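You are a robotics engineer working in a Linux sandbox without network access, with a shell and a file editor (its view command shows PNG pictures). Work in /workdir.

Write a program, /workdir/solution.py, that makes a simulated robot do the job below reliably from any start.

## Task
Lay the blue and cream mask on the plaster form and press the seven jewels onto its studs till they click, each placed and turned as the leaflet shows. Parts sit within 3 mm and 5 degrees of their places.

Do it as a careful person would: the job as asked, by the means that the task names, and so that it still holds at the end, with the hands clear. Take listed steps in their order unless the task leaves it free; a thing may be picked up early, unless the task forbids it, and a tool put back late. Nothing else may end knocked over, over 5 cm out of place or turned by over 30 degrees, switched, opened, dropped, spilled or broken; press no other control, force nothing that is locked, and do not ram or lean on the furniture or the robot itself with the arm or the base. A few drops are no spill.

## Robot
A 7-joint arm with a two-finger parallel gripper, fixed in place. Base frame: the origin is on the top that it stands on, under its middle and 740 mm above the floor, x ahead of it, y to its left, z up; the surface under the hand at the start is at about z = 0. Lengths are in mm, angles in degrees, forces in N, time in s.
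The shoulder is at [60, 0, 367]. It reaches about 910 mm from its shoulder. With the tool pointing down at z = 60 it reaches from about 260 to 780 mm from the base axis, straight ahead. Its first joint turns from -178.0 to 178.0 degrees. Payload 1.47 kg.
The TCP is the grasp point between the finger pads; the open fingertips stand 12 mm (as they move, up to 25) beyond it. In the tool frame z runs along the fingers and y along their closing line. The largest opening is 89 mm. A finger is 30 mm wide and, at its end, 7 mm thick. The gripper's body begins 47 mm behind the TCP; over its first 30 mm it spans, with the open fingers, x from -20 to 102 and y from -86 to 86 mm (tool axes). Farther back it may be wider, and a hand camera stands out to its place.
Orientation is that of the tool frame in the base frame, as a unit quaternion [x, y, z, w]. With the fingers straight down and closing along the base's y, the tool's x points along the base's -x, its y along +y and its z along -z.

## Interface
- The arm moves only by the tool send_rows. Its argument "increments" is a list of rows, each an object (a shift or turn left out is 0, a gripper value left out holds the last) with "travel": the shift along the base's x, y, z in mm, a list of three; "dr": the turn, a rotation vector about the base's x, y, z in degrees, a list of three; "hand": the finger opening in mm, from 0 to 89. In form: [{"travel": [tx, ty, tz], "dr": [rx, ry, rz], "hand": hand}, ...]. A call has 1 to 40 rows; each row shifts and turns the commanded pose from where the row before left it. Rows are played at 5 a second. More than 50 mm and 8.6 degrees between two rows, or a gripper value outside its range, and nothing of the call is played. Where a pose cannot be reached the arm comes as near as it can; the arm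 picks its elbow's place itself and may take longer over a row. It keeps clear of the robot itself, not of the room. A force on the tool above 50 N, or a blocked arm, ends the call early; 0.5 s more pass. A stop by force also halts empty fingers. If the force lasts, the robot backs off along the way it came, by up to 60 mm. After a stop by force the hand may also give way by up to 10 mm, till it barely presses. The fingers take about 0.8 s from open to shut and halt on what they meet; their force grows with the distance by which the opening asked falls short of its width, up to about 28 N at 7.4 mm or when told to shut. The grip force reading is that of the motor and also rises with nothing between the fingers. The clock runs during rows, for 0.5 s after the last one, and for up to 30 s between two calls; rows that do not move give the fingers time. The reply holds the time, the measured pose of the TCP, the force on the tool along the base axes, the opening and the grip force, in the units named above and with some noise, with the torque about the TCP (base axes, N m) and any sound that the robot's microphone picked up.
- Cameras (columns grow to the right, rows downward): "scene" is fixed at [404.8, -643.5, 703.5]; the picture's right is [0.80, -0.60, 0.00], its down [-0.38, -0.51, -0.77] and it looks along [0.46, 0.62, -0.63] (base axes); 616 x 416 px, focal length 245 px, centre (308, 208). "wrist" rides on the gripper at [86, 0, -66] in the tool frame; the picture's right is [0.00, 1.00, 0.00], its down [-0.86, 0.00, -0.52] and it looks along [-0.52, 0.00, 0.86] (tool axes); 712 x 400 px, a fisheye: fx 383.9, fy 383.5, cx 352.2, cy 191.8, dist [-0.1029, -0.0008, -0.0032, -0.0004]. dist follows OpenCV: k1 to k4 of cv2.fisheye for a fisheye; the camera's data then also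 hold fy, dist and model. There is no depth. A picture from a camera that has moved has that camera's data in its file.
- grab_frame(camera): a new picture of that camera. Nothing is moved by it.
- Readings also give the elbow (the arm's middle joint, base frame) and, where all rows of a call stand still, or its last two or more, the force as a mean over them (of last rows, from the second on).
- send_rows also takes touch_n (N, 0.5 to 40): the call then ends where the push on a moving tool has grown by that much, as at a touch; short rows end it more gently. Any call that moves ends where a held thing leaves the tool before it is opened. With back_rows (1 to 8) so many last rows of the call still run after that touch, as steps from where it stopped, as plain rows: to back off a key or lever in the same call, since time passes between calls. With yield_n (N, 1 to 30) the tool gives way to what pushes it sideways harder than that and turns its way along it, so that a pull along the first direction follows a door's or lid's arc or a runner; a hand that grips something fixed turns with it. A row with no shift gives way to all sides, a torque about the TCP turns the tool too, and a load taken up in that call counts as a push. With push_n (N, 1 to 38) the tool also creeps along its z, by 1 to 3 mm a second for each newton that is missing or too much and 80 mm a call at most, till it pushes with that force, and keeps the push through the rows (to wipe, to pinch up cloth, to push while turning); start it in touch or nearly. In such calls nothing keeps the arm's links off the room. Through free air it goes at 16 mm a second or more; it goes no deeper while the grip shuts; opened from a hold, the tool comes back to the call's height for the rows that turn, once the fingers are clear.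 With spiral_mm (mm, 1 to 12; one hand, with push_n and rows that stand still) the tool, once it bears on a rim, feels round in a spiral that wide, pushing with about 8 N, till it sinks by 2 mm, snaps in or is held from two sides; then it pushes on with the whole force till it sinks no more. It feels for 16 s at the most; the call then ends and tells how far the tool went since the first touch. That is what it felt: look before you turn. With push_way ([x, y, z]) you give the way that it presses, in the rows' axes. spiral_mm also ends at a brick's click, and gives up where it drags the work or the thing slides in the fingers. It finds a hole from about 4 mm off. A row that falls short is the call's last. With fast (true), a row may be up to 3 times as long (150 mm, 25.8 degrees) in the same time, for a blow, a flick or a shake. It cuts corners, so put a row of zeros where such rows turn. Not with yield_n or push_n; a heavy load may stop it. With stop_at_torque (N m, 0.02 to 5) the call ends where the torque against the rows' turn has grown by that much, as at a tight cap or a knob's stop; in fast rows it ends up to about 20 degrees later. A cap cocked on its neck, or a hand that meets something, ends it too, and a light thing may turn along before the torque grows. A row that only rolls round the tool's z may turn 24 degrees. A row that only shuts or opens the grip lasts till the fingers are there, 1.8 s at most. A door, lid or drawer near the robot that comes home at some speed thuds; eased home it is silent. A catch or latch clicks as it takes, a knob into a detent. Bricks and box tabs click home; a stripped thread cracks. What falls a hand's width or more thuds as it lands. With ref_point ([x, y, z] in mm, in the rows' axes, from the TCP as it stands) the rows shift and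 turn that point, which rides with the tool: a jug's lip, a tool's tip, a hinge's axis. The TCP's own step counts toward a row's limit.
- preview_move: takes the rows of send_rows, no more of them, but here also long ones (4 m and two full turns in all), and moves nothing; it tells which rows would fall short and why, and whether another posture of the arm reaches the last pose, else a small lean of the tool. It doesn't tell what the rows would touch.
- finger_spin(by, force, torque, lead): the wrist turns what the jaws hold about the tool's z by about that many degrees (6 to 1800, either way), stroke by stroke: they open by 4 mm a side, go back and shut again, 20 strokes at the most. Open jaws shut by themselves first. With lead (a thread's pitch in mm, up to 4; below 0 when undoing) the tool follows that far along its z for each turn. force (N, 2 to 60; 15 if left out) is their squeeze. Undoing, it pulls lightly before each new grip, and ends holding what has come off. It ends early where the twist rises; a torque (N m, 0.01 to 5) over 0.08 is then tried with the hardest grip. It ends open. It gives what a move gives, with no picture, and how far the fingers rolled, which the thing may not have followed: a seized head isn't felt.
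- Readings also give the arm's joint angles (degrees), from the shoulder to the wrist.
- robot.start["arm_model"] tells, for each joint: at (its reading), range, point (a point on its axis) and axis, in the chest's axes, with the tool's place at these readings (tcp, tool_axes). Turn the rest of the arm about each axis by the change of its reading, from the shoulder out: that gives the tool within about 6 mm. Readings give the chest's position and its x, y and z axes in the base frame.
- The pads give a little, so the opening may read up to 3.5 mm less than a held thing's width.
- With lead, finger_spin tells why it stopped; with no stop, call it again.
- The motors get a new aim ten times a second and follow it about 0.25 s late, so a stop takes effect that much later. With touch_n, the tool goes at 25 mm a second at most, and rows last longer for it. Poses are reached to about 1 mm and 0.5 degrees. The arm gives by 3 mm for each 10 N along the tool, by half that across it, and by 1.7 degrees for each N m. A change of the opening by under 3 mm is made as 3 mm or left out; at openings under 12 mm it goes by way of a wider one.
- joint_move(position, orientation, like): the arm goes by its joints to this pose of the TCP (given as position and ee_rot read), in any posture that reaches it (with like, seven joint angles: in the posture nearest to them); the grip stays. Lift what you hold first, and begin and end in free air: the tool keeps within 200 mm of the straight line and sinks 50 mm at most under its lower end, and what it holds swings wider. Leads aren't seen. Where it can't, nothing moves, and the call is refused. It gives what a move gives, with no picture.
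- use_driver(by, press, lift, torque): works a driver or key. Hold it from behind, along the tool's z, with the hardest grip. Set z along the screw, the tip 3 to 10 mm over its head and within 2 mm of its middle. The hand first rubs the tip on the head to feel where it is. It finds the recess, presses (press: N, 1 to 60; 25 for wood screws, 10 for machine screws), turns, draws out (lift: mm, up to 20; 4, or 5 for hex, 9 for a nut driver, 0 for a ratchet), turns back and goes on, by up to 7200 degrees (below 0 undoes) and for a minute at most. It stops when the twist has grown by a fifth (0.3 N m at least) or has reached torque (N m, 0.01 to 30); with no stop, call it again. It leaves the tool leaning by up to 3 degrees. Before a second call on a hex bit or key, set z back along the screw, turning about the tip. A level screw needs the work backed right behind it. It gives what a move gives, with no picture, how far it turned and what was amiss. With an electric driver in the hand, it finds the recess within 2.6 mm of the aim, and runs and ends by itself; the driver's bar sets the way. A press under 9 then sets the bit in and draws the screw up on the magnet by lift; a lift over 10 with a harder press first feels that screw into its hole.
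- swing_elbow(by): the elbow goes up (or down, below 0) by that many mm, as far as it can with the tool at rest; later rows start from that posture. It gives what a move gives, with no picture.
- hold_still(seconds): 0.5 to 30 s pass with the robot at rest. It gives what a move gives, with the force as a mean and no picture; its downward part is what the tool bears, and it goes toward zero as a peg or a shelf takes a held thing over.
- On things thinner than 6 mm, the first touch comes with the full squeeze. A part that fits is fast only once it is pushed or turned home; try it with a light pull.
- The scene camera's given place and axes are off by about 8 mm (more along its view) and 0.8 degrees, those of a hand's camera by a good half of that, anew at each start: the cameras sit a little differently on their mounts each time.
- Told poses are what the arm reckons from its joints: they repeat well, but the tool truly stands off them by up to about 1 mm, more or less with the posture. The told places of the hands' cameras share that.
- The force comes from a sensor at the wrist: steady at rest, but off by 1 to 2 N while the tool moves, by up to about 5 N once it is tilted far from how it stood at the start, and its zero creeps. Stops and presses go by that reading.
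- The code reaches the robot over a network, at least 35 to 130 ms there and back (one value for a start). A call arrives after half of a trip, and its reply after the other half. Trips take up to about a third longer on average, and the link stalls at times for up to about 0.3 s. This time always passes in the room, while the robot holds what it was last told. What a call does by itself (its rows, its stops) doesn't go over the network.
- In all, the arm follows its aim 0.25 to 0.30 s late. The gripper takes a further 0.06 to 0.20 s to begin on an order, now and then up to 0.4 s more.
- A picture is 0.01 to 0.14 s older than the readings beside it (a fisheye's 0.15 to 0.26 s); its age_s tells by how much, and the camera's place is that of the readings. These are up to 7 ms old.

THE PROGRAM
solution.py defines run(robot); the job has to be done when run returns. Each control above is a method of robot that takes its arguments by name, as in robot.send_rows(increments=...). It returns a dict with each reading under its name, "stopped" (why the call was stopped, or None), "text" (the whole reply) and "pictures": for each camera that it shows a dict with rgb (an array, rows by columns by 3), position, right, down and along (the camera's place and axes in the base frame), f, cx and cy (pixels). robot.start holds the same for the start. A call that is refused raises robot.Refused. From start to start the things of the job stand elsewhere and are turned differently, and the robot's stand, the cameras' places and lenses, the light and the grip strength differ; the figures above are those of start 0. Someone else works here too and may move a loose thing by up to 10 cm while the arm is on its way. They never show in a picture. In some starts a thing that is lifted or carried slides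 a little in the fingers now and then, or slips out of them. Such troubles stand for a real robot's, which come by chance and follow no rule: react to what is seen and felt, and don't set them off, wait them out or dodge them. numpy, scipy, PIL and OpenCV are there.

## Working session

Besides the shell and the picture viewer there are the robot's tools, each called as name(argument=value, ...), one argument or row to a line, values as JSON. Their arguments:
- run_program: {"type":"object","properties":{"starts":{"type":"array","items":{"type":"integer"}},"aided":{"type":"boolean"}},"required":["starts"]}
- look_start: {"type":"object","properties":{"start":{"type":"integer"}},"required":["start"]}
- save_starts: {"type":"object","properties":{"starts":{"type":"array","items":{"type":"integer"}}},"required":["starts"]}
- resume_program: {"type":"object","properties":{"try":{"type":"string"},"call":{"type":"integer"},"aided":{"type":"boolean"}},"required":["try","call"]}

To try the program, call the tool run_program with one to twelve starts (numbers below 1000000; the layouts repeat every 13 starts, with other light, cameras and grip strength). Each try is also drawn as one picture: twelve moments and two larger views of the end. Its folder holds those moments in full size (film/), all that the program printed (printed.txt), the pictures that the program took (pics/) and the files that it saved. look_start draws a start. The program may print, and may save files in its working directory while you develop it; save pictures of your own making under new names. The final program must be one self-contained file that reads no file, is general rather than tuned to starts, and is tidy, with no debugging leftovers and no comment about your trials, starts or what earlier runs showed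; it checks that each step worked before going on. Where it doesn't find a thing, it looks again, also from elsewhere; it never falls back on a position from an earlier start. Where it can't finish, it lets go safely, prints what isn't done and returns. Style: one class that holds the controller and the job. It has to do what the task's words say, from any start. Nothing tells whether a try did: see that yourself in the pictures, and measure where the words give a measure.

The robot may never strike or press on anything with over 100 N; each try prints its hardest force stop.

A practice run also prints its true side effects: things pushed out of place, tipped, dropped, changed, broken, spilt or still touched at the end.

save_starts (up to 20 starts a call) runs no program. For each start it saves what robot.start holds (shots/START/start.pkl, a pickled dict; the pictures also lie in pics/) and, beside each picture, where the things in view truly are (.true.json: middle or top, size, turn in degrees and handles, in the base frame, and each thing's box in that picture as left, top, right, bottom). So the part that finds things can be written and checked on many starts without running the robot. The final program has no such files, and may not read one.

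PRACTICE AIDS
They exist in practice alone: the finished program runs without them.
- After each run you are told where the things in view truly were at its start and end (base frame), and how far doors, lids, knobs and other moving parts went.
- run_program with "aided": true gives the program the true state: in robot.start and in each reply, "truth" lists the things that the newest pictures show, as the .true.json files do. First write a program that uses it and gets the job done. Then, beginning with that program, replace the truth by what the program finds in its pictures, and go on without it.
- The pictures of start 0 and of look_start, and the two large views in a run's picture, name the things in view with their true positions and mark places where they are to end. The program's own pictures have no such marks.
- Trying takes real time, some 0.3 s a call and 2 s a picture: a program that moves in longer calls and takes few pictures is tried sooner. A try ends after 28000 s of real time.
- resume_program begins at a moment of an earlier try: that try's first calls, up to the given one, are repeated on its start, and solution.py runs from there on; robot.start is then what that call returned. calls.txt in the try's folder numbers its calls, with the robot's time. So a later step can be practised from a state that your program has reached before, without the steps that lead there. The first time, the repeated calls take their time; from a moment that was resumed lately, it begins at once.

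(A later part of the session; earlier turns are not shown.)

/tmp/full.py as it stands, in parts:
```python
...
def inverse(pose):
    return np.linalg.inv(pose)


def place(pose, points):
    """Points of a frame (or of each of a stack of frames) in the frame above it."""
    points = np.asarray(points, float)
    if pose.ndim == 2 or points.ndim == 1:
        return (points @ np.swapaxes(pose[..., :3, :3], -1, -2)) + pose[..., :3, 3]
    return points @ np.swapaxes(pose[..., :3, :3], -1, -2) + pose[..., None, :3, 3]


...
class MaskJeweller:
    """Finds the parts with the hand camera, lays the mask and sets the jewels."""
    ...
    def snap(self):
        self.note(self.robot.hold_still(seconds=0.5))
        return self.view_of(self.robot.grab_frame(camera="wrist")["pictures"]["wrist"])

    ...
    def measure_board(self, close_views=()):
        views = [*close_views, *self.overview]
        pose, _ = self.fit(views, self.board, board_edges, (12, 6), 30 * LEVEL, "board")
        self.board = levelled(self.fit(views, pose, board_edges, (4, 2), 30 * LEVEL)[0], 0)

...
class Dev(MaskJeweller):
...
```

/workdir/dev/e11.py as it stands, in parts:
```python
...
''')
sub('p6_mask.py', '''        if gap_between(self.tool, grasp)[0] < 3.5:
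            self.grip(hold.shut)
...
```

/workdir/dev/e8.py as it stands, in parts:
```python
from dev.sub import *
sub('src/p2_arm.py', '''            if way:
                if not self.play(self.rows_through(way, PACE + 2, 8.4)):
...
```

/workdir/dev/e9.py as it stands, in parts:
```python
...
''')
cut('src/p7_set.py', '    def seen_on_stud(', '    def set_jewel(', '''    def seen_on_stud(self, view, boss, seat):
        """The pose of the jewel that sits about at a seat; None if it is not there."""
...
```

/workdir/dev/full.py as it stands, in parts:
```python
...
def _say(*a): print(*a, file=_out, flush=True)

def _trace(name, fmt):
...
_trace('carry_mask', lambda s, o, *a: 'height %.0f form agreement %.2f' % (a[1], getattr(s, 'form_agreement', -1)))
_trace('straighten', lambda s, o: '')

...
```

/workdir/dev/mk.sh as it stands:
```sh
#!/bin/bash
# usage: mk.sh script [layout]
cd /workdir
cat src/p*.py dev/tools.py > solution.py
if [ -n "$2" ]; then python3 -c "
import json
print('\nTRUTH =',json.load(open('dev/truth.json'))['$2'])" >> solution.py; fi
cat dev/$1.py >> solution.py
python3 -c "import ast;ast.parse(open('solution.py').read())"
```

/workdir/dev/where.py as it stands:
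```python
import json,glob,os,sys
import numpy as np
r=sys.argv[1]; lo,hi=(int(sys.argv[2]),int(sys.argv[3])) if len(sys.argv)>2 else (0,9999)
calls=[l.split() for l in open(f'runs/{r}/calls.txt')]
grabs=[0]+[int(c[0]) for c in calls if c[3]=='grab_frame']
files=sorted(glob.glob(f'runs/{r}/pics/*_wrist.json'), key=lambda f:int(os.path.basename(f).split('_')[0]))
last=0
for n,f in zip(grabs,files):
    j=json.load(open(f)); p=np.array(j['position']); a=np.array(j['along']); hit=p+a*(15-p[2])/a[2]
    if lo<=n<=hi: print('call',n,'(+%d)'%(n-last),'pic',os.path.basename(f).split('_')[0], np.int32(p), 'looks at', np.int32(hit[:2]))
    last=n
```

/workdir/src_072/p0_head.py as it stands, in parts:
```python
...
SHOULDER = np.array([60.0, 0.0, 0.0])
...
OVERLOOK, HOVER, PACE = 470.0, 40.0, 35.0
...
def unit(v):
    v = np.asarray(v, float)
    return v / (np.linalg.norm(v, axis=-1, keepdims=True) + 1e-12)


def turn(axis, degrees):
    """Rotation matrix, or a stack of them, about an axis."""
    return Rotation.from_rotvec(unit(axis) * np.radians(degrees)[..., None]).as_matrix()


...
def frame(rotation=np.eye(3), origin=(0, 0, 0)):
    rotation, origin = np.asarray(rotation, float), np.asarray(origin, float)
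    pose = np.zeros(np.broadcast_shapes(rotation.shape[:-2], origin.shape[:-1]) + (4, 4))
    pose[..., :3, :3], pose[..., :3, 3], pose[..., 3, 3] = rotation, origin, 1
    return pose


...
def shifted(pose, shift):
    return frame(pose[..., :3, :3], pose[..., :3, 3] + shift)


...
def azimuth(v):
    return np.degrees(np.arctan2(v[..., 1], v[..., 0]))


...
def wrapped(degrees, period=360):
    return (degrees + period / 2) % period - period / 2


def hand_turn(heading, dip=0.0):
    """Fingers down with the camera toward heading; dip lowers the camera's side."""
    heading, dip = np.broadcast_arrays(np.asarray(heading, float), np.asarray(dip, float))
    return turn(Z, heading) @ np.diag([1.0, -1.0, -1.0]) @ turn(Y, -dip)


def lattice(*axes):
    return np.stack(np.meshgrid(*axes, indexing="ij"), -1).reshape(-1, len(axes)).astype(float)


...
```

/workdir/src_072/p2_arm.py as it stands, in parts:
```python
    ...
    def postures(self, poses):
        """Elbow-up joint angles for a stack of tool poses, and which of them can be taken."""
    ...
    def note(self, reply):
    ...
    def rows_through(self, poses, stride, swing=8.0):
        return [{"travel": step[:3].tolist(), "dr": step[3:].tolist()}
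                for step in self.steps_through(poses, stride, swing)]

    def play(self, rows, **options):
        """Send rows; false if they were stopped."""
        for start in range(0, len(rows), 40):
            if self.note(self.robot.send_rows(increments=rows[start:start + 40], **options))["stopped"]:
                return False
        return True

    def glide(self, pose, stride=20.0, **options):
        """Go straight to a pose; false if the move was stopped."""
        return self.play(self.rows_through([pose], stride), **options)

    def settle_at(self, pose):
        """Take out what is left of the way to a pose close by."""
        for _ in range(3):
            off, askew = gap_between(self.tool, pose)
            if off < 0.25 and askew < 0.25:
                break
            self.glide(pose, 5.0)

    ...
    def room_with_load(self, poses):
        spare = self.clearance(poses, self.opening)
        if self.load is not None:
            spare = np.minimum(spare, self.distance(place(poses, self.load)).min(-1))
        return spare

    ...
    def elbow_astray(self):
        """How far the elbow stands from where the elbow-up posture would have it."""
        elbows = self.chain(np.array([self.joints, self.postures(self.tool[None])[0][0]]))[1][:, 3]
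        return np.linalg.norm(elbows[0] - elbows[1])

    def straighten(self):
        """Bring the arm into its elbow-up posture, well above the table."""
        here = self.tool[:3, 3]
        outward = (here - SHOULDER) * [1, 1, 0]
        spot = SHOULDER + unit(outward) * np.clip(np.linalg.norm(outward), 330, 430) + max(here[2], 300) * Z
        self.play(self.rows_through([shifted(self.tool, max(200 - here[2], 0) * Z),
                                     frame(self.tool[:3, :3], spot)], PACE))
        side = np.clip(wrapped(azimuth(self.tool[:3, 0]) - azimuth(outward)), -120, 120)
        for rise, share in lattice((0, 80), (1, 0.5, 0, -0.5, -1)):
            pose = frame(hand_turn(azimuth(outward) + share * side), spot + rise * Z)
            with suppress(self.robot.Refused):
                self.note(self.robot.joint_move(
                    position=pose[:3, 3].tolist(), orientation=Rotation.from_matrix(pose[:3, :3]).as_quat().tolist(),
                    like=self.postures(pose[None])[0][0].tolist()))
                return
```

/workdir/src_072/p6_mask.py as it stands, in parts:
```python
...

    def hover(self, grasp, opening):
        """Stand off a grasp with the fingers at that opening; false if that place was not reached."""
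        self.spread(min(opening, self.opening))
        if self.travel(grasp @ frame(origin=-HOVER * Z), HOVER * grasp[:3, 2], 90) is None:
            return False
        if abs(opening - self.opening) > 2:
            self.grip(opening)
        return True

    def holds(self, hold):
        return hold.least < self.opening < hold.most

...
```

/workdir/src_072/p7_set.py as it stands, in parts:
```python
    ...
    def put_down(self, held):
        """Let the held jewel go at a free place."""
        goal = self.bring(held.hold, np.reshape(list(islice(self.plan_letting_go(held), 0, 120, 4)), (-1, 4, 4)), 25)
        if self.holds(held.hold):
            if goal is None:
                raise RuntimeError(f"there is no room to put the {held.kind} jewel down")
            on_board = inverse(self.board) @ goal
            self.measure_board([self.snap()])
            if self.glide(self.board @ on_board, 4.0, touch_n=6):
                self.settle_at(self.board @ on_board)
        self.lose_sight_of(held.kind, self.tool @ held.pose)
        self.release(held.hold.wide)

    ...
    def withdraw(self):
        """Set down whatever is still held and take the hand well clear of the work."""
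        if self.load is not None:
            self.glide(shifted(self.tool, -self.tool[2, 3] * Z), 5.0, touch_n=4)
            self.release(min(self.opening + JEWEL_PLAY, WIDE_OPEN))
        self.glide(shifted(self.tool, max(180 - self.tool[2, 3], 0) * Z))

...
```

run_program(
  starts=[4001,4002,4003,4004,4005,4006,4007,4008,4009,4010,4011,4012],
)

```text
start 4001: the program ran to its end; ended at 1137 s after 741 calls; force stops 0; side effects: none; picture: runs/072_start4001/film.png
truly, at the start (base frame, mm): plaster face form middle [260.0, 259.0, 37.0], turned 0.0 degrees; blue and cream mask middle [14.0, 276.0, 32.0], turned 6.0 degrees; red teardrop jewel middle [657.0, 280.0, 16.0], turned -75.0 degrees; green pointed jewel middle [223.0, 139.0, 7.0], turned -27.0 degrees; green pointed jewel middle [582.0, 344.0, 16.0], turned -142.0 degrees; purple round jewel middle [392.0, 156.0, 11.0], turned -78.0 degrees; purple round jewel middle [420.0, 411.0, 16.0], turned 167.0 degrees; orange square jewel middle [514.0, 157.0, 11.0], turned -122.0 degrees; orange square jewel middle [406.0, 195.0, 16.0], turned -26.0 degrees; jewel project board middle [260.0, 295.0, 5.0], turned 0.0 degrees
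truly, at the end (base frame, mm): plaster face form middle [260.0, 259.0, 37.0], turned 0.0 degrees; blue and cream mask middle [260.0, 261.0, 46.0], turned 0.0 degrees; red teardrop jewel middle [260.0, 287.0, 67.0], turned -1.0 degrees; green pointed jewel middle [221.0, 279.0, 64.0], turned 179.0 degrees; green pointed jewel middle [299.0, 279.0, 64.0], turned -180.0 degrees; purple round jewel middle [183.0, 276.0, 51.0], turned -164.0 degrees; purple round jewel middle [337.0, 276.0, 52.0], turned 124.0 degrees; orange square jewel middle [206.0, 229.0, 61.0], turned -90.0 degrees; orange square jewel middle [314.0, 229.0, 61.0], turned 0.0 degrees; jewel project board middle [260.0, 295.0, 5.0], turned 0.0 degrees; jewel leaflet middle [224.0, 572.0, 133.0], turned 2.0 degrees
Done: the mask is on the form with all seven jewels.

start 4002: the program ran to its end; ended at 1031 s after 624 calls; force stops 0; side effects: none; picture: runs/072_start4002/film.png
truly, at the start (base frame, mm): plaster face form middle [370.0, 264.0, 37.0], turned 0.0 degrees; blue and cream mask middle [119.0, 356.0, 32.0], turned -14.0 degrees; red teardrop jewel middle [646.0, 410.0, 16.0], turned 11.0 degrees; green pointed jewel middle [753.0, 225.0, 16.0], turned -102.0 degrees; green pointed jewel middle [404.0, 174.0, 16.0], turned 137.0 degrees; purple round jewel middle [346.0, 161.0, 11.0], turned 26.0 degrees; purple round jewel middle [450.0, 412.0, 16.0], turned 76.0 degrees; orange square jewel middle [634.0, 171.0, 16.0], turned -129.0 degrees; orange square jewel middle [601.0, 402.0, 16.0], turned 23.0 degrees
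truly, at the end (base frame, mm): plaster face form middle [371.0, 264.0, 37.0], turned 0.0 degrees; blue and cream mask middle [371.0, 266.0, 47.0], turned -1.0 degrees; red teardrop jewel middle [371.0, 292.0, 67.0], turned -1.0 degrees; green pointed jewel middle [332.0, 284.0, 64.0], turned 179.0 degrees; green pointed jewel middle [410.0, 283.0, 65.0], turned -1.0 degrees; purple round jewel middle [294.0, 282.0, 51.0], turned -56.0 degrees; purple round jewel middle [448.0, 280.0, 52.0], turned 48.0 degrees; orange square jewel middle [424.0, 233.0, 61.0], turned -90.0 degrees; orange square jewel middle [316.0, 235.0, 61.0], turned 89.0 degrees; jewel project board middle [371.0, 300.0, 5.0], turned 0.0 degrees; jewel leaflet middle [401.0, 562.0, 133.0], turned -4.0 degrees
Done: the mask is on the form with all seven jewels.

start 4003: the program ran to its end; ended at 1174 s after 745 calls; force stops 0; side effects: none; picture: runs/072_start4003/film.png
truly, at the start (base frame, mm): plaster face form middle [342.0, 133.0, 35.0], turned -70.0 degrees; blue and cream mask middle [93.0, 257.0, 32.0], turned 7.0 degrees; red teardrop jewel middle [743.0, 286.0, 14.0], turned 64.0 degrees; green pointed jewel middle [182.0, 175.0, 16.0], turned 175.0 degrees; green pointed jewel middle [682.0, 346.0, 16.0], turned -73.0 degrees; purple round jewel middle [318.0, 327.0, 16.0], turned -171.0 degrees; orange square jewel middle [448.0, 186.0, 16.0], turned 109.0 degrees; orange square jewel middle [512.0, 197.0, 16.0], turned 106.0 degrees; jewel leaflet middle [288.0, 564.0, 133.0], turned 4.0 degrees; jewel project board middle [339.0, 280.0, 5.0], turned 1.0 degrees
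truly, at the end (base frame, mm): plaster face form middle [342.0, 133.0, 35.0], turned -70.0 degrees; blue and cream mask middle [344.0, 133.0, 45.0], turned -70.0 degrees; red teardrop jewel middle [368.0, 141.0, 67.0], turned -69.0 degrees; green pointed jewel middle [374.0, 101.0, 61.0], turned -71.0 degrees; green pointed jewel middle [347.0, 174.0, 66.0], turned -71.0 degrees; purple round jewel middle [331.0, 210.0, 56.0], turned 152.0 degrees; purple round jewel middle [384.0, 66.0, 45.0], turned -121.0 degrees; orange square jewel middle [332.0, 71.0, 55.0], turned 109.0 degrees; orange square jewel middle [295.0, 172.0, 63.0], turned 110.0 degrees; jewel project board middle [339.0, 280.0, 5.0], turned 1.0 degrees
The red jewel has shifted in the fingers and is taken anew.
The green jewel has shifted in the fingers and is taken anew.
Done: the mask is on the form with all seven jewels.

start 4004: the program ran to its end; ended at 927 s after 592 calls; force stops 0; side effects: none; picture: runs/072_start4004/film.png
truly, at the start (base frame, mm): plaster face form middle [249.0, 519.0, 37.0], turned -42.0 degrees; blue and cream mask middle [334.0, 765.0, 32.0], turned 98.0 degrees; red teardrop jewel middle [449.0, 264.0, 7.0], turned -135.0 degrees; green pointed jewel middle [267.0, 299.0, 16.0], turned -166.0 degrees; green pointed jewel middle [231.0, 206.0, 16.0], turned -24.0 degrees; purple round jewel middle [307.0, 315.0, 16.0], turned 1.0 degrees; purple round jewel middle [405.0, 496.0, 16.0], turned -14.0 degrees; orange square jewel middle [167.0, 315.0, 16.0], turned -175.0 degrees; orange square jewel middle [322.0, 149.0, 16.0], turned 106.0 degrees; jewel leaflet middle [571.0, 543.0, 133.0], turned -94.0 degrees; jewel project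 board middle [295.0, 540.0, 5.0], turned -90.0 degrees
truly, at the end (base frame, mm): plaster face form middle [249.0, 519.0, 37.0], turned -42.0 degrees; blue and cream mask middle [250.0, 521.0, 46.0], turned -42.0 degrees; red teardrop jewel middle [268.0, 540.0, 67.0], turned -42.0 degrees; green pointed jewel middle [233.0, 560.0, 64.0], turned -42.0 degrees; green pointed jewel middle [291.0, 508.0, 64.0], turned 138.0 degrees; purple round jewel middle [203.0, 583.0, 51.0], turned 84.0 degrees; purple round jewel middle [318.0, 481.0, 51.0], turned 65.0 degrees; orange square jewel middle [188.0, 533.0, 61.0], turned 140.0 degrees; orange square jewel middle [269.0, 461.0, 61.0], turned 139.0 degrees; jewel project board middle [295.0, 540.0, 5.0], turned -90.0 degrees; jewel leaflet middle [571.0, 543.0, 133.0], turned -94.0 degrees
Done: the mask is on the form with all seven jewels.

start 4005: the program ran to its end; ended at 1004 s after 595 calls; force stops 0; side effects: none; picture: runs/072_start4005/film.png
truly, at the start (base frame, mm): plaster face form middle [425.0, 155.0, 36.0], turned -79.0 degrees; blue and cream mask middle [145.0, 315.0, 32.0], turned -174.0 degrees; red teardrop jewel middle [710.0, 171.0, 16.0], turned 150.0 degrees; green pointed jewel middle [635.0, 229.0, 16.0], turned -34.0 degrees; green pointed jewel middle [722.0, 403.0, 16.0], turned -168.0 degrees; purple round jewel middle [653.0, 406.0, 16.0], turned 177.0 degrees; purple round jewel middle [426.0, 292.0, 16.0], turned -39.0 degrees; orange square jewel middle [712.0, 251.0, 16.0], turned -78.0 degrees; orange square jewel middle [517.0, 268.0, 16.0], turned 127.0 degrees; jewel leaflet middle [333.0, 569.0, 133.0], turned -1.0 degrees; jewel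 project board middle [380.0, 289.0, 5.0], turned 2.0 degrees
truly, at the end (base frame, mm): plaster face form middle [425.0, 155.0, 36.0], turned -79.0 degrees; blue and cream mask middle [427.0, 155.0, 46.0], turned -79.0 degrees; red teardrop jewel middle [453.0, 158.0, 67.0], turned -80.0 degrees; green pointed jewel middle [453.0, 118.0, 61.0], turned 101.0 degrees; green pointed jewel middle [438.0, 195.0, 68.0], turned -78.0 degrees; purple round jewel middle [427.0, 232.0, 58.0], turned 67.0 degrees; purple round jewel middle [457.0, 82.0, 44.0], turned 18.0 degrees; orange square jewel middle [386.0, 200.0, 64.0], turned -79.0 degrees; orange square jewel middle [406.0, 94.0, 55.0], turned 101.0 degrees; jewel project board middle [380.0, 289.0, 5.0], turned 2.0 degrees; jewel leaflet middle [333.0, 569.0, 133.0], turned -1.0 degrees
Done: the mask is on the form with all seven jewels.

start 4006: the program ran to its end; ended at 1085 s after 656 calls; force stops 0; side effects: none; picture: runs/072_start4006/film.png
truly, at the start (base frame, mm): plaster face form middle [418.0, 174.0, 37.0], turned -147.0 degrees; blue and cream mask middle [120.0, 260.0, 32.0], turned 8.0 degrees; red teardrop jewel middle [653.0, 366.0, 16.0], turned -45.0 degrees; green pointed jewel middle [773.0, 270.0, 13.0], turned 18.0 degrees; green pointed jewel middle [568.0, 217.0, 16.0], turned -37.0 degrees; purple round jewel middle [697.0, 190.0, 16.0], turned -170.0 degrees; purple round jewel middle [582.0, 352.0, 16.0], turned -124.0 degrees; orange square jewel middle [731.0, 326.0, 16.0], turned 174.0 degrees; orange square jewel middle [633.0, 458.0, 8.0], turned 99.0 degrees; jewel project board middle [366.0, 288.0, 5.0], turned 2.0 degrees; jewel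 leaflet middle [454.0, 575.0, 133.0], turned 2.0 degrees
truly, at the end (base frame, mm): plaster face form middle [419.0, 174.0, 37.0], turned -147.0 degrees; blue and cream mask middle [420.0, 172.0, 46.0], turned -147.0 degrees; red teardrop jewel middle [435.0, 151.0, 67.0], turned -147.0 degrees; green pointed jewel middle [463.0, 179.0, 64.0], turned 34.0 degrees; green pointed jewel middle [398.0, 136.0, 64.0], turned 33.0 degrees; purple round jewel middle [364.0, 118.0, 51.0], turned -153.0 degrees; purple round jewel middle [493.0, 202.0, 51.0], turned -124.0 degrees; orange square jewel middle [358.0, 170.0, 61.0], turned 123.0 degrees; orange square jewel middle [448.0, 229.0, 61.0], turned -57.0 degrees; jewel project board middle [366.0, 288.0, 5.0], turned 2.0 degrees; jewel leaflet middle [454.0, 575.0, 133.0], turned 2.0 degrees
Done: the mask is on the form with all seven jewels.

start 4007: the program ran to its end; ended at 910 s after 565 calls; force stops 0; side effects: none; picture: runs/072_start4007/film.png
truly, at the start (base frame, mm): plaster face form middle [596.0, -157.0, 37.0], turned -85.0 degrees; blue and cream mask middle [820.0, -333.0, 32.0], turned -23.0 degrees; red teardrop jewel middle [287.0, -305.0, 16.0], turned 122.0 degrees; green pointed jewel middle [497.0, -242.0, 16.0], turned 6.0 degrees; green pointed jewel middle [359.0, -243.0, 16.0], turned 61.0 degrees; purple round jewel middle [467.0, -172.0, 16.0], turned -20.0 degrees; purple round jewel middle [370.0, -381.0, 16.0], turned -9.0 degrees; orange square jewel middle [208.0, -303.0, 16.0], turned -112.0 degrees; orange square jewel middle [260.0, -381.0, 16.0], turned -56.0 degrees; jewel project board middle [576.0, -284.0, 5.0], turned -177.0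 degrees
truly, at the end (base frame, mm): plaster face form middle [596.0, -158.0, 37.0], turned -85.0 degrees; blue and cream mask middle [598.0, -157.0, 46.0], turned -85.0 degrees; red teardrop jewel middle [624.0, -155.0, 67.0], turned -85.0 degrees; green pointed jewel middle [613.0, -117.0, 64.0], turned -86.0 degrees; green pointed jewel middle [620.0, -194.0, 64.0], turned 95.0 degrees; purple round jewel middle [606.0, -79.0, 51.0], turned -73.0 degrees; purple round jewel middle [620.0, -233.0, 51.0], turned -50.0 degrees; orange square jewel middle [562.0, -106.0, 61.0], turned -85.0 degrees; orange square jewel middle [571.0, -214.0, 61.0], turned 5.0 degrees; jewel project board middle [576.0, -284.0, 5.0], turned -177.0 degrees; jewel leaflet middle [538.0, -566.0, 133.0], turned -178.0 degrees
Done: the mask is on the form with all seven jewels.

start 4008: the program ran to its end; ended at 710 s after 434 calls; force stops 0; side effects: none; picture: runs/072_start4008/film.png
truly, at the start (base frame, mm): plaster face form middle [310.0, 259.0, 37.0], turned 0.0 degrees; blue and cream mask middle [81.0, 368.0, 32.0], turned -176.0 degrees; red teardrop jewel middle [603.0, 357.0, 16.0], turned 110.0 degrees; green pointed jewel middle [447.0, 269.0, 16.0], turned -94.0 degrees; green pointed jewel middle [414.0, 177.0, 16.0], turned 2.0 degrees; purple round jewel middle [265.0, 134.0, 7.0], turned -59.0 degrees; purple round jewel middle [503.0, 400.0, 16.0], turned -127.0 degrees; orange square jewel middle [678.0, 303.0, 16.0], turned -128.0 degrees; orange square jewel middle [511.0, 204.0, 16.0], turned 104.0 degrees; jewel project board middle [310.0, 295.0, 5.0], turned 0.0 degrees
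truly, at the end (base frame, mm): plaster face form middle [311.0, 259.0, 37.0], turned 0.0 degrees; blue and cream mask middle [311.0, 261.0, 46.0], turned 0.0 degrees; red teardrop jewel middle [311.0, 287.0, 67.0], turned 0.0 degrees; green pointed jewel middle [350.0, 279.0, 64.0], turned 180.0 degrees; green pointed jewel middle [272.0, 279.0, 64.0], turned 0.0 degrees; purple round jewel middle [264.0, 134.0, 7.0], turned -59.0 degrees; purple round jewel middle [388.0, 276.0, 51.0], turned -171.0 degrees; orange square jewel middle [678.0, 303.0, 16.0], turned -128.0 degrees; orange square jewel middle [511.0, 204.0, 16.0], turned 104.0 degrees; jewel project board middle [310.0, 295.0, 5.0], turned 0.0 degrees
Stopped: there is no room to put the purple jewel down.
Not done: stud 5 lacks its purple jewel; stud 6 lacks its orange jewel; stud 7 lacks its orange jewel.

start 4009: the program ran to its end; ended at 1250 s after 782 calls; force stops 0; side effects: none; picture: runs/072_start4009/film.png
truly, at the start (base frame, mm): plaster face form middle [302.0, 231.0, 37.0], turned -77.0 degrees; blue and cream mask middle [14.0, 276.0, 32.0], turned 6.0 degrees; red teardrop jewel middle [666.0, 295.0, 13.0], turned 111.0 degrees; green pointed jewel middle [187.0, 185.0, 16.0], turned 144.0 degrees; green pointed jewel middle [435.0, 159.0, 13.0], turned 59.0 degrees; purple round jewel middle [554.0, 258.0, 16.0], turned -50.0 degrees; purple round jewel middle [402.0, 288.0, 16.0], turned 36.0 degrees; orange square jewel middle [506.0, 350.0, 16.0], turned -145.0 degrees; orange square jewel middle [589.0, 361.0, 16.0], turned -106.0 degrees
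truly, at the end (base frame, mm): plaster face form middle [302.0, 231.0, 37.0], turned -76.0 degrees; blue and cream mask middle [304.0, 232.0, 46.0], turned -76.0 degrees; red teardrop jewel middle [329.0, 238.0, 67.0], turned -77.0 degrees; green pointed jewel middle [331.0, 198.0, 64.0], turned -77.0 degrees; green pointed jewel middle [312.0, 274.0, 64.0], turned -77.0 degrees; purple round jewel middle [300.0, 310.0, 51.0], turned 24.0 degrees; purple round jewel middle [337.0, 161.0, 51.0], turned 91.0 degrees; orange square jewel middle [285.0, 172.0, 61.0], turned -167.0 degrees; orange square jewel middle [260.0, 277.0, 61.0], turned -167.0 degrees; jewel project board middle [260.0, 295.0, 5.0], turned 0.0 degrees; jewel leaflet middle [269.0, 581.0, 133.0], turned 0.0 degrees
What was held has slipped out of the fingers.
What was held has slipped out of the fingers.
Done: the mask is on the form with all seven jewels.

start 4010: the program ran to its end; ended at 1038 s after 611 calls; force stops 0; side effects: none; picture: runs/072_start4010/film.png
truly, at the start (base frame, mm): plaster face form middle [228.0, -336.0, 37.0], turned -46.0 degrees; blue and cream mask middle [256.0, -74.0, 32.0], turned -82.0 degrees; red teardrop jewel middle [192.0, -626.0, 16.0], turned 51.0 degrees; green pointed jewel middle [336.0, -637.0, 16.0], turned -77.0 degrees; green pointed jewel middle [238.0, -692.0, 16.0], turned -104.0 degrees; purple round jewel middle [191.0, -711.0, 16.0], turned 52.0 degrees; purple round jewel middle [363.0, -391.0, 16.0], turned 72.0 degrees; orange square jewel middle [394.0, -630.0, 16.0], turned -48.0 degrees; orange square jewel middle [293.0, -609.0, 16.0], turned -33.0 degrees; jewel project board middle [285.0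, -319.0, 5.0], turned -88.0 degrees; jewel leaflet middle [578.0, -424.0, 133.0], turned -88.0 degrees
truly, at the end (base frame, mm): plaster face form middle [229.0, -337.0, 37.0], turned -46.0 degrees; blue and cream mask middle [230.0, -335.0, 47.0], turned -47.0 degrees; red teardrop jewel middle [249.0, -317.0, 67.0], turned -47.0 degrees; green pointed jewel middle [270.0, -351.0, 65.0], turned -46.0 degrees; green pointed jewel middle [216.0, -294.0, 64.0], turned -46.0 degrees; purple round jewel middle [188.0, -269.0, 51.0], turned 81.0 degrees; purple round jewel middle [294.0, -381.0, 52.0], turned 73.0 degrees; orange square jewel middle [244.0, -396.0, 61.0], turned -137.0 degrees; orange square jewel middle [170.0, -318.0, 61.0], turned 134.0 degrees; jewel project board middle [285.0, -319.0, 5.0], turned -88.0 degrees; jewel leaflet middle [578.0, -424.0, 133.0], turned -88.0 degrees
Done: the mask is on the form with all seven jewels.

start 4011: the program ran to its end; ended at 979 s after 615 calls; force stops 0; side effects: none; picture: runs/072_start4011/film.png
truly, at the start (base frame, mm): plaster face form middle [566.0, 194.0, 37.0], turned -135.0 degrees; blue and cream mask middle [788.0, 313.0, 32.0], turned -122.0 degrees; red teardrop jewel middle [391.0, -142.0, 16.0], turned -121.0 degrees; green pointed jewel middle [492.0, 240.0, 16.0], turned -128.0 degrees; green pointed jewel middle [415.0, -105.0, 16.0], turned -2.0 degrees; purple round jewel middle [370.0, 10.0, 16.0], turned -98.0 degrees; purple round jewel middle [618.0, 57.0, 16.0], turned 42.0 degrees; orange square jewel middle [433.0, -39.0, 16.0], turned 167.0 degrees; orange square jewel middle [378.0, 166.0, 7.0], turned -24.0 degrees; jewel leaflet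 middle [725.0, -73.0, 133.0], turned -140.0 degrees
truly, at the end (base frame, mm): plaster face form middle [567.0, 195.0, 37.0], turned -135.0 degrees; blue and cream mask middle [568.0, 193.0, 46.0], turned -135.0 degrees; red teardrop jewel middle [587.0, 175.0, 67.0], turned -134.0 degrees; green pointed jewel middle [608.0, 208.0, 64.0], turned 44.0 degrees; green pointed jewel middle [553.0, 153.0, 64.0], turned 45.0 degrees; purple round jewel middle [524.0, 128.0, 51.0], turned -58.0 degrees; purple round jewel middle [633.0, 237.0, 51.0], turned 85.0 degrees; orange square jewel middle [583.0, 254.0, 61.0], turned 136.0 degrees; orange square jewel middle [507.0, 177.0, 61.0], turned -44.0 degrees; jewel project board middle [592.0, 169.0, 5.0], turned -135.0 degrees; jewel leaflet middle [725.0, -73.0, 133.0], turned -140.0 degrees
Done: the mask is on the form with all seven jewels.

start 4012: the program ran to its end; ended at 1290 s after 813 calls; force stops 0; side effects: none; picture: runs/072_start4012/film.png
truly, at the start (base frame, mm): plaster face form middle [429.0, -44.0, 37.0], turned 121.0 degrees; blue and cream mask middle [267.0, 103.0, 32.0], turned -37.0 degrees; red teardrop jewel middle [713.0, -304.0, 16.0], turned -141.0 degrees; green pointed jewel middle [593.0, -401.0, 8.0], turned 109.0 degrees; green pointed jewel middle [759.0, -125.0, 8.0], turned -64.0 degrees; purple round jewel middle [402.0, -187.0, 11.0], turned 8.0 degrees; purple round jewel middle [565.0, -141.0, 16.0], turned 22.0 degrees; orange square jewel middle [635.0, -231.0, 16.0], turned -97.0 degrees; orange square jewel middle [518.0, -329.0, 8.0], turned 18.0 degrees; jewel project board middle [460.0, -51.0, 5.0], turned -43.0 degrees
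truly, at the end (base frame, mm): plaster face form middle [429.0, -44.0, 37.0], turned 121.0 degrees; blue and cream mask middle [427.0, -45.0, 46.0], turned 121.0 degrees; red teardrop jewel middle [405.0, -59.0, 67.0], turned 121.0 degrees; green pointed jewel middle [391.0, -21.0, 65.0], turned 121.0 degrees; green pointed jewel middle [432.0, -88.0, 64.0], turned -60.0 degrees; purple round jewel middle [454.0, -119.0, 51.0], turned -89.0 degrees; purple round jewel middle [374.0, 13.0, 52.0], turned -23.0 degrees; orange square jewel middle [426.0, 17.0, 61.0], turned -57.0 degrees; orange square jewel middle [482.0, -75.0, 61.0], turned 31.0 degrees; jewel project board middle [459.0, -51.0, 5.0], turned -43.0 degrees; jewel leaflet middle [705.0, 96.0, 133.0], turned -43.0 degrees
Done: the mask is on the form with all seven jewels.
```

```bash
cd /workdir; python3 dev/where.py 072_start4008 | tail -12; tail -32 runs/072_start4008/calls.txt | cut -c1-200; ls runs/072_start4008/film
```

```text
call 334 (+17) pic 377 [311 261 249] looks at [311 261]
call 337 (+3) pic 381 [278 372 212] looks at [318 241]
call 340 (+3) pic 384 [200 230 212] looks at [333 268]
call 345 (+5) pic 389 [567 463 142] looks at [512 408]
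call 354 (+9) pic 398 [566 463 102] looks at [529 427]
call 358 (+4) pic 403 [476 276 152] looks at [396 278]
call 375 (+17) pic 420 [387 276 194] looks at [388 277]
call 381 (+6) pic 427 [473 276 188] looks at [370 276]
call 396 (+15) pic 442 [311 262 248] looks at [310 262]
call 399 (+3) pic 446 [278 372 212] looks at [317 240]
call 402 (+3) pic 449 [199 230 212] looks at [332 267]
call 410 (+8) pic 457 [248  74 152] looks at [269 148]
393 634.9 s hold_still
394 637.2 s send_rows
395 638.3 s hold_still
396 638.4 s grab_frame
397 642.9 s send_rows
398 644.0 s hold_still
399 644.1 s grab_frame
400 647.6 s send_rows
401 648.9 s hold_still
402 649.0 s grab_frame
403 652.0 s send_rows
404 653.1 s hold_still
405 655.0 s send_rows
406 656.5 s joint_move
407 665.2 s send_rows
408 669.6 s send_rows
409 670.7 s hold_still
410 670.8 s grab_frame
411 672.0 s send_rows
412 673.8 s send_rows
413 674.6 s send_rows
414 675.5 s send_rows
415 676.3 s send_rows
416 677.5 s send_rows
417 678.6 s hold_still
418 680.2 s send_rows
419 683.1 s send_rows
420 704.4 s send_rows
421 705.4 s send_rows
422 706.5 s hold_still
423 708.1 s send_rows
424 709.5 s send_rows
00_0s.png
01_27s.png
02_67s.png
03_92s.png
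04_119s.png
05_159s.png
06_229s.png
07_283s.png
08_353s.png
09_441s.png
10_610s.png
11_710s.png
```

View /workdir/runs/072_start4008/film.png

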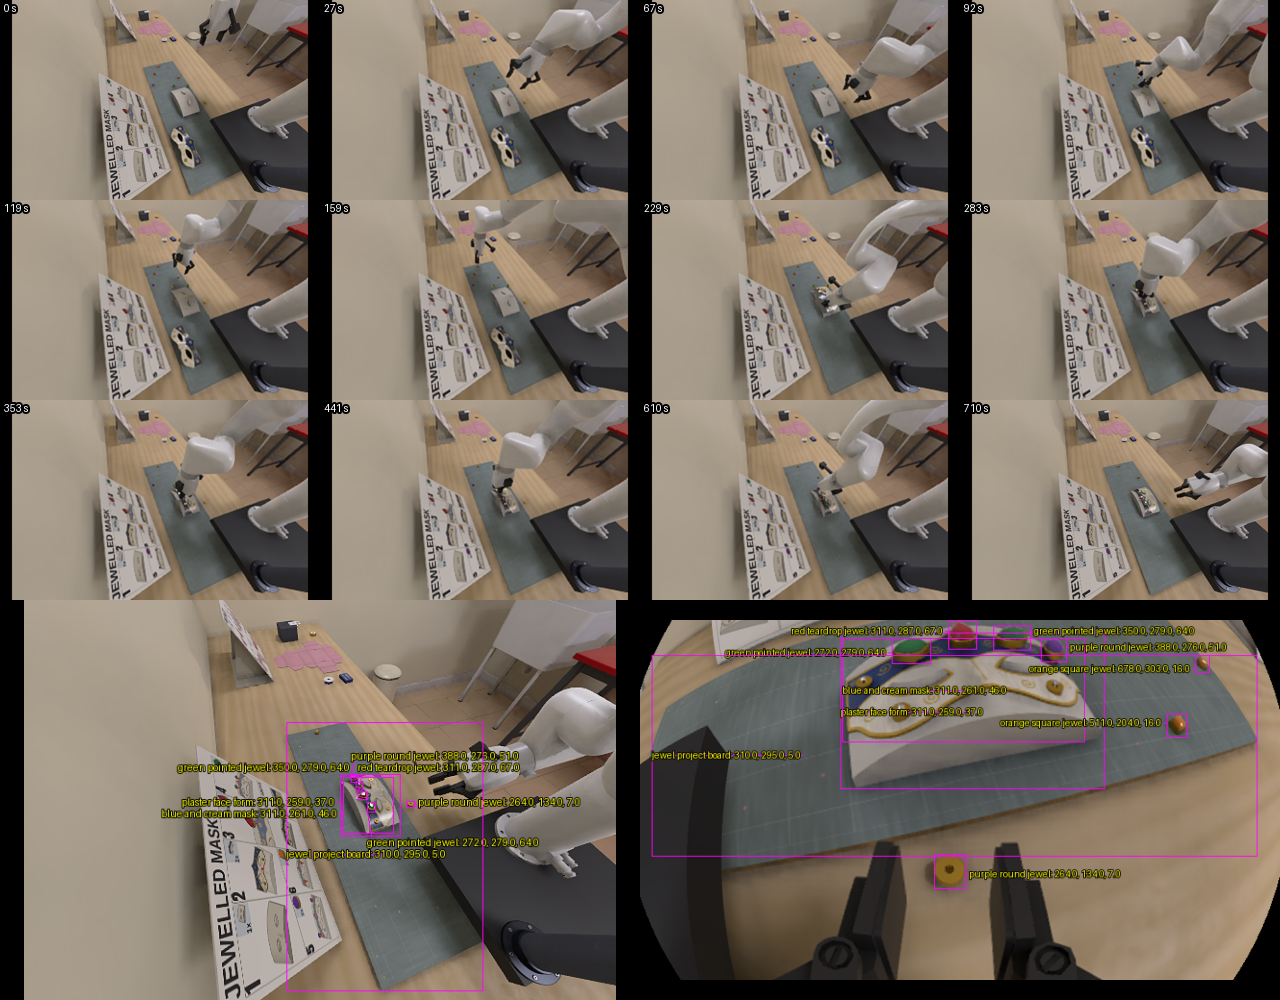

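```bash
cd /workdir; cat > solution.py <<'E'
def run(robot):
    print(robot.start["text"])
E
tail -14 runs/072_start4008/calls.txt; cat runs/072_start4008/pics/457_wrist.json; ls runs/072_start4008/pics | tail -5
```

```text
411 672.0 s send_rows
412 673.8 s send_rows
413 674.6 s send_rows
414 675.5 s send_rows
415 676.3 s send_rows
416 677.5 s send_rows
417 678.6 s hold_still
418 680.2 s send_rows
419 683.1 s send_rows
420 704.4 s send_rows
421 705.4 s send_rows
422 706.5 s hold_still
423 708.1 s send_rows
424 709.5 s send_rows
{"position": [248.1, 74.1, 152.8], "right": [0.9661, -0.2579, 0.0084], "down": [-0.2207, -0.8428, -0.491], "along": [0.1336, 0.4725, -0.8712], "f": 383.9, "cx": 352.2, "cy": 191.8, "fy": 383.5, "dist": [-0.1029, -0.0008, -0.0032, -0.0004], "model": "fisheye", "age_s": 0.18}446_wrist.png
449_wrist.json
449_wrist.png
457_wrist.json
457_wrist.png
```

resume_program(
  try="072_start4008",
  call=419,
  aided=true,
)

```text
start 4008: the program ran to its end; ended at 683 s after 0 calls; force stops 0; side effects: jw disc3 is still touched; picture: runs/073_start4008/film.png
truly, at the start (base frame, mm): plaster face form middle [310.0, 259.0, 37.0], turned 0.0 degrees; blue and cream mask middle [81.0, 368.0, 32.0], turned -176.0 degrees; red teardrop jewel middle [603.0, 357.0, 16.0], turned 110.0 degrees; green pointed jewel middle [447.0, 269.0, 16.0], turned -94.0 degrees; green pointed jewel middle [414.0, 177.0, 16.0], turned 2.0 degrees; purple round jewel middle [265.0, 134.0, 7.0], turned -59.0 degrees; purple round jewel middle [503.0, 400.0, 16.0], turned -127.0 degrees; orange square jewel middle [678.0, 303.0, 16.0], turned -128.0 degrees; orange square jewel middle [511.0, 204.0, 16.0], turned 104.0 degrees; jewel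 project board middle [310.0, 295.0, 5.0], turned 0.0 degrees
truly, at the end (base frame, mm): plaster face form middle [311.0, 259.0, 37.0], turned 0.0 degrees; blue and cream mask middle [311.0, 261.0, 46.0], turned 0.0 degrees; red teardrop jewel middle [311.0, 287.0, 67.0], turned 0.0 degrees; green pointed jewel middle [350.0, 279.0, 64.0], turned 180.0 degrees; green pointed jewel middle [272.0, 279.0, 64.0], turned 0.0 degrees; purple round jewel middle [265.0, 134.0, 87.0], turned -59.0 degrees; purple round jewel middle [388.0, 276.0, 51.0], turned -171.0 degrees; orange square jewel middle [678.0, 303.0, 16.0], turned -128.0 degrees; orange square jewel middle [511.0, 204.0, 16.0], turned 104.0 degrees; jewel project board middle [310.0, 295.0, 5.0], turned 0.0 degrees; jewel leaflet middle [216.0, 575.0, 133.0], turned 3.0 degrees
time: 683.1
position: [262.1, 121.8, 106.1]
ee_rot: [0.687, 0.528, 0.397, -0.304]
contact_force: [1.6, -1.7, 1.2]
ft_torque: [-0.07, 0.16, 0.16]
gripper_width: 18.9
gripper_force: 27.5
joint angles: [-8.5, 12.4, -8.0, 171.3, 90.7, 61.7, 175.8]
elbow: [171.0, -24.0, 641.8]
out of reach, approached as far as the arm can: row 2 (row 2: joint 7 at its end (1 is at the shoulder); short by 5.0 mm and 0.0 degrees)
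joints allow a turn about the tool's z of: [0.0, -350.0]
chest position: [-0.2, 0.1, 367.0]
chest axes: [[1.0, 0.0, 0.0], [0.0, 1.0, 0.0], [0.0, 0.0, 1.0]]
```

resume_program(
  try="072_start4008",
  call=418,
  aided=true,
)

```text
start 4008: the program ran to its end; ended at 680 s after 0 calls; force stops 0; side effects: jw disc3 is still touched; picture: runs/074_start4008/film.png
truly, at the start (base frame, mm): plaster face form middle [310.0, 259.0, 37.0], turned 0.0 degrees; blue and cream mask middle [81.0, 368.0, 32.0], turned -176.0 degrees; red teardrop jewel middle [603.0, 357.0, 16.0], turned 110.0 degrees; green pointed jewel middle [447.0, 269.0, 16.0], turned -94.0 degrees; green pointed jewel middle [414.0, 177.0, 16.0], turned 2.0 degrees; purple round jewel middle [265.0, 134.0, 7.0], turned -59.0 degrees; purple round jewel middle [503.0, 400.0, 16.0], turned -127.0 degrees; orange square jewel middle [678.0, 303.0, 16.0], turned -128.0 degrees; orange square jewel middle [511.0, 204.0, 16.0], turned 104.0 degrees; jewel project board middle [310.0, 295.0, 5.0], turned 0.0 degrees
truly, at the end (base frame, mm): plaster face form middle [311.0, 259.0, 37.0], turned 0.0 degrees; blue and cream mask middle [311.0, 261.0, 46.0], turned 0.0 degrees; red teardrop jewel middle [311.0, 287.0, 67.0], turned 0.0 degrees; green pointed jewel middle [350.0, 279.0, 64.0], turned 180.0 degrees; green pointed jewel middle [272.0, 279.0, 64.0], turned 0.0 degrees; purple round jewel middle [265.0, 134.0, 32.0], turned -59.0 degrees; purple round jewel middle [388.0, 276.0, 51.0], turned -171.0 degrees; orange square jewel middle [678.0, 303.0, 16.0], turned -128.0 degrees; orange square jewel middle [511.0, 204.0, 16.0], turned 104.0 degrees; jewel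 project board middle [310.0, 295.0, 5.0], turned 0.0 degrees; jewel leaflet middle [216.0, 575.0, 133.0], turned 3.0 degrees
time: 680.2
position: [262.1, 122.1, 51.2]
ee_rot: [0.687, 0.527, 0.397, -0.304]
contact_force: [1.4, -1.5, 0.9]
ft_torque: [-0.05, 0.13, 0.13]
gripper_width: 18.9
gripper_force: 27.5
joint angles: [4.7, 33.5, -17.8, 163.4, 99.8, 71.6, 164.4]
elbow: [264.0, 1.0, 583.8]
joints allow a turn about the tool's z of: [10.0, -70.0]
chest position: [-0.2, 0.1, 367.0]
chest axes: [[1.0, 0.0, 0.0], [0.0, 1.0, 0.0], [0.0, 0.0, 1.0]]
```

```bash
cd /workdir; cp dev/final_072.py solution.py
```

```text
(no output)
```

```bash
cd /workdir; cat > dev/probe7.py <<'E'


def run(robot):
    s = Dev(robot)
    print(s.arm.ranges.tolist(), s.joints, s.postures(s.tool[None]), s.elbow_astray())
    here = s.tool[:3, 3]
    outward = (here - SHOULDER) * [1, 1, 0]
    spot = SHOULDER + unit(outward) * np.clip(np.linalg.norm(outward), 330, 430) + max(here[2], 300) * Z
    side = np.clip(wrapped(azimuth(s.tool[:3, 0]) - azimuth(outward)), -120, 120)
    print(side, spot)
    for rise, share in lattice((0, 80), (1, 0.5, 0, -0.5, -1))[:4]:
        pose = frame(hand_turn(azimuth(outward) + share * side), spot + rise * Z)
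        try:
            s.note(robot.joint_move(position=pose[:3, 3].tolist(), orientation=Rotation.from_matrix(pose[:3, :3]).as_quat().tolist(), like=s.postures(pose[None])[0][0].tolist()))
            print('moved', s.reply['text']); break
        except robot.Refused as e:
            print(rise, share, s.postures(pose[None])[0][0], e)
    s.glide(s.tool @ frame(turn(Z, -40)))
    print(s.reply['text'])
    s.play(s.rows_through([shifted(s.tool, max(200 - here[2], 0) * Z), frame(s.tool[:3, :3], spot)], PACE))
    print(s.reply['text'])
    s.straighten()
    print(s.reply['text'])
E
dev/mk.sh probe7
```

```text
(no output)
```

resume_program(
  try="072_start4008",
  call=419,
  aided=true,
)

```text
start 4008: the program ran to its end; ended at 694 s after 8 calls; force stops 0; side effects: jw disc3 is still touched; picture: runs/075_start4008/film.png
truly, at the start (base frame, mm): plaster face form middle [310.0, 259.0, 37.0], turned 0.0 degrees; blue and cream mask middle [81.0, 368.0, 32.0], turned -176.0 degrees; red teardrop jewel middle [603.0, 357.0, 16.0], turned 110.0 degrees; green pointed jewel middle [447.0, 269.0, 16.0], turned -94.0 degrees; green pointed jewel middle [414.0, 177.0, 16.0], turned 2.0 degrees; purple round jewel middle [265.0, 134.0, 7.0], turned -59.0 degrees; purple round jewel middle [503.0, 400.0, 16.0], turned -127.0 degrees; orange square jewel middle [678.0, 303.0, 16.0], turned -128.0 degrees; orange square jewel middle [511.0, 204.0, 16.0], turned 104.0 degrees; jewel project board middle [310.0, 295.0, 5.0], turned 0.0 degrees
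truly, at the end (base frame, mm): plaster face form middle [311.0, 259.0, 37.0], turned 0.0 degrees; blue and cream mask middle [311.0, 261.0, 46.0], turned 0.0 degrees; red teardrop jewel middle [311.0, 287.0, 67.0], turned 0.0 degrees; green pointed jewel middle [350.0, 279.0, 64.0], turned 180.0 degrees; green pointed jewel middle [272.0, 279.0, 64.0], turned 0.0 degrees; purple round jewel middle [350.0, 164.0, 280.0], turned 18.0 degrees; purple round jewel middle [388.0, 276.0, 51.0], turned -171.0 degrees; orange square jewel middle [678.0, 303.0, 16.0], turned -128.0 degrees; orange square jewel middle [511.0, 204.0, 16.0], turned 104.0 degrees; jewel project board middle [310.0, 295.0, 5.0], turned 0.0 degrees
[[-175.0, 175.0], [-116.0, 118.0], [-175.0, 175.0], [-3.0, 181.0], [-175.0, 175.0], [-95.0, 178.0], [-175.0, 175.0]] [ -8.5  12.4  -8.  171.3  90.7  61.7 175.8] (array([[-20.02,  12.37,   2.87, 171.3 ,  89.95,  59.3 , 175.67]]), array([False])) 12.978309618264747
44.11403848335533 [342.64 170.34 300.  ]
0.0 1.0 [ 31.04 -25.83  -0.   146.29   0.    59.54 -44.16] it found no way there; nothing moved
0.0 0.5 [ 31.04 -25.83  -0.   146.29   0.    59.54 -22.1 ] it found no way there; nothing moved
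0.0 0.0 [ 31.04 -25.83  -0.   146.29   0.    59.54  -0.05] it found no way there; nothing moved
0.0 -0.5 [ 31.04 -25.83  -0.   146.29   0.    59.54  22.01] it found no way there; nothing moved
time: 685.2
position: [261.7, 122.0, 105.6]
ee_rot: [0.467, 0.73, 0.476, -0.148]
contact_force: [1.4, -1.7, 1.2]
ft_torque: [-0.08, 0.14, 0.15]
gripper_width: 18.9
gripper_force: 28.1
joint angles: [-8.4, 12.4, -7.9, 171.5, 91.3, 61.6, 135.5]
elbow: [171.8, -23.9, 642.1]
joints allow a turn about the tool's z of: [40.0, -310.0]
chest position: [-0.2, 0.1, 367.0]
chest axes: [[1.0, 0.0, 0.0], [0.0, 1.0, 0.0], [0.0, 0.0, 1.0]]
time: 686.0
position: [261.4, 122.5, 126.5]
ee_rot: [0.467, 0.73, 0.476, -0.149]
contact_force: [1.3, -1.6, 1.1]
ft_torque: [-0.08, 0.12, 0.13]
gripper_width: 18.9
gripper_force: 28.3
joint angles: [-8.2, 3.7, -8.4, 174.6, 87.7, 60.5, 142.0]
elbow: [128.8, -18.3, 656.0]
out of reach, approached as far as the arm can: row 1 (row 1: the arm would meet the robot's body; short by 10.0 mm and 0.0 degrees)
joints allow a turn about the tool's z of: [30.0, -310.0]
chest position: [-0.2, 0.1, 367.0]
chest axes: [[1.0, 0.0, 0.0], [0.0, 1.0, 0.0], [0.0, 0.0, 1.0]]
time: 694.3
position: [342.4, 172.0, 300.2]
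ee_rot: [0.392, 0.92, 0.001, 0.001]
contact_force: [0.0, -0.3, 0.4]
ft_torque: [0.04, 0.01, -0.01]
gripper_width: 18.9
gripper_force: 27.7
joint angles: [32.0, -25.8, -0.5, 146.3, -0.4, 59.4, -102.0]
elbow: [-8.1, -43.1, 654.1]
chest position: [-0.2, 0.1, 367.0]
chest axes: [[1.0, 0.0, 0.0], [0.0, 1.0, 0.0], [0.0, 0.0, 1.0]]
```

```bash
cd /workdir; cp dev/final_072.py solution.py
```

```text
(no output)
```

```bash
cd /workdir; cat > /tmp/e2.py <<'E'
import sys; sys.path.insert(0,'/workdir')
from dev.sub import sub, cut
sub('p2_arm.py', '''    def straighten(self):
''', '''    def unwind(self):
        """Roll the hand back from the end of its last joint, as far as it has room."""
        if abs(self.joints[6]) > 150:
            rolls = self.tool @ frame(turn(Z, np.linspace(0, 125 * np.sign(self.joints[6]) - self.joints[6], 12)))
            room = self.room_with_load(rolls)
            self.glide(rolls[np.cumprod(room >= min(room[0] - 0.5, 4)).sum() - 1])

    def straighten(self):
''')
sub('p2_arm.py', '''        self.play(self.rows_through([shifted(self.tool, max(200 - here[2], 0) * Z),
                                     frame(self.tool[:3, :3], spot)], PACE))
''', '''        for point in (here + max(200 - here[2], 0) * Z, spot):
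            self.unwind()
            self.glide(frame(self.tool[:3, :3], point), PACE)
        self.unwind()
''')
sub('p7_set.py', '''        """Let the held jewel go at a free place."""
''', '''        """Let the held jewel go at a free place; if there is no way to one, straight below."""
''')
sub('p7_set.py', '''        if self.holds(held.hold):
            if goal is None:
                raise RuntimeError(f"there is no room to put the {held.kind} jewel down")
            on_board = inverse(self.board) @ goal
            self.measure_board([self.snap()])
            if self.glide(self.board @ on_board, 4.0, touch_n=6):
                self.settle_at(self.board @ on_board)
''', '''        if goal is not None:
            on_board = inverse(self.board) @ goal
            self.measure_board([self.snap()])
            if self.glide(self.board @ on_board, 4.0, touch_n=6):
                self.settle_at(self.board @ on_board)
        elif self.holds(held.hold):
            self.lower_to_touch()
            self.misses += 2
''')
sub('p7_set.py', '''            self.glide(shifted(self.tool, -self.tool[2, 3] * Z), 5.0, touch_n=4)
''', '''            self.lower_to_touch()
''')
sub('p6_mask.py', '''    def hover(self''', '''    def lower_to_touch(self):
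        self.glide(shifted(self.tool, -self.tool[2, 3] * Z), 5.0, touch_n=4)

    def hover(self''')
sub('/workdir/dev/full.py', "_trace('straighten', lambda s, o: '')", "_trace('straighten', lambda s, o: '%s' % s.joints)\n_trace('lower_to_touch', lambda s, o: 'FAILED to find a way')\ndef _unwind(s):\n    before = s.joints; MaskJeweller.unwind(s)\n    if abs(before[6]) > 150: _say('[%d] UNWIND' % s.calls, before, s.joints, s.tool[:3, 3])\nDev.unwind = _unwind")
E
python3 /tmp/e2.py; python3 dev/lint.py; dev/mk.sh full
```

```text
unused ['__init__']
attrs once []
unused local board_edges {'eye'}
unused local finger_edges {'eye'}
```

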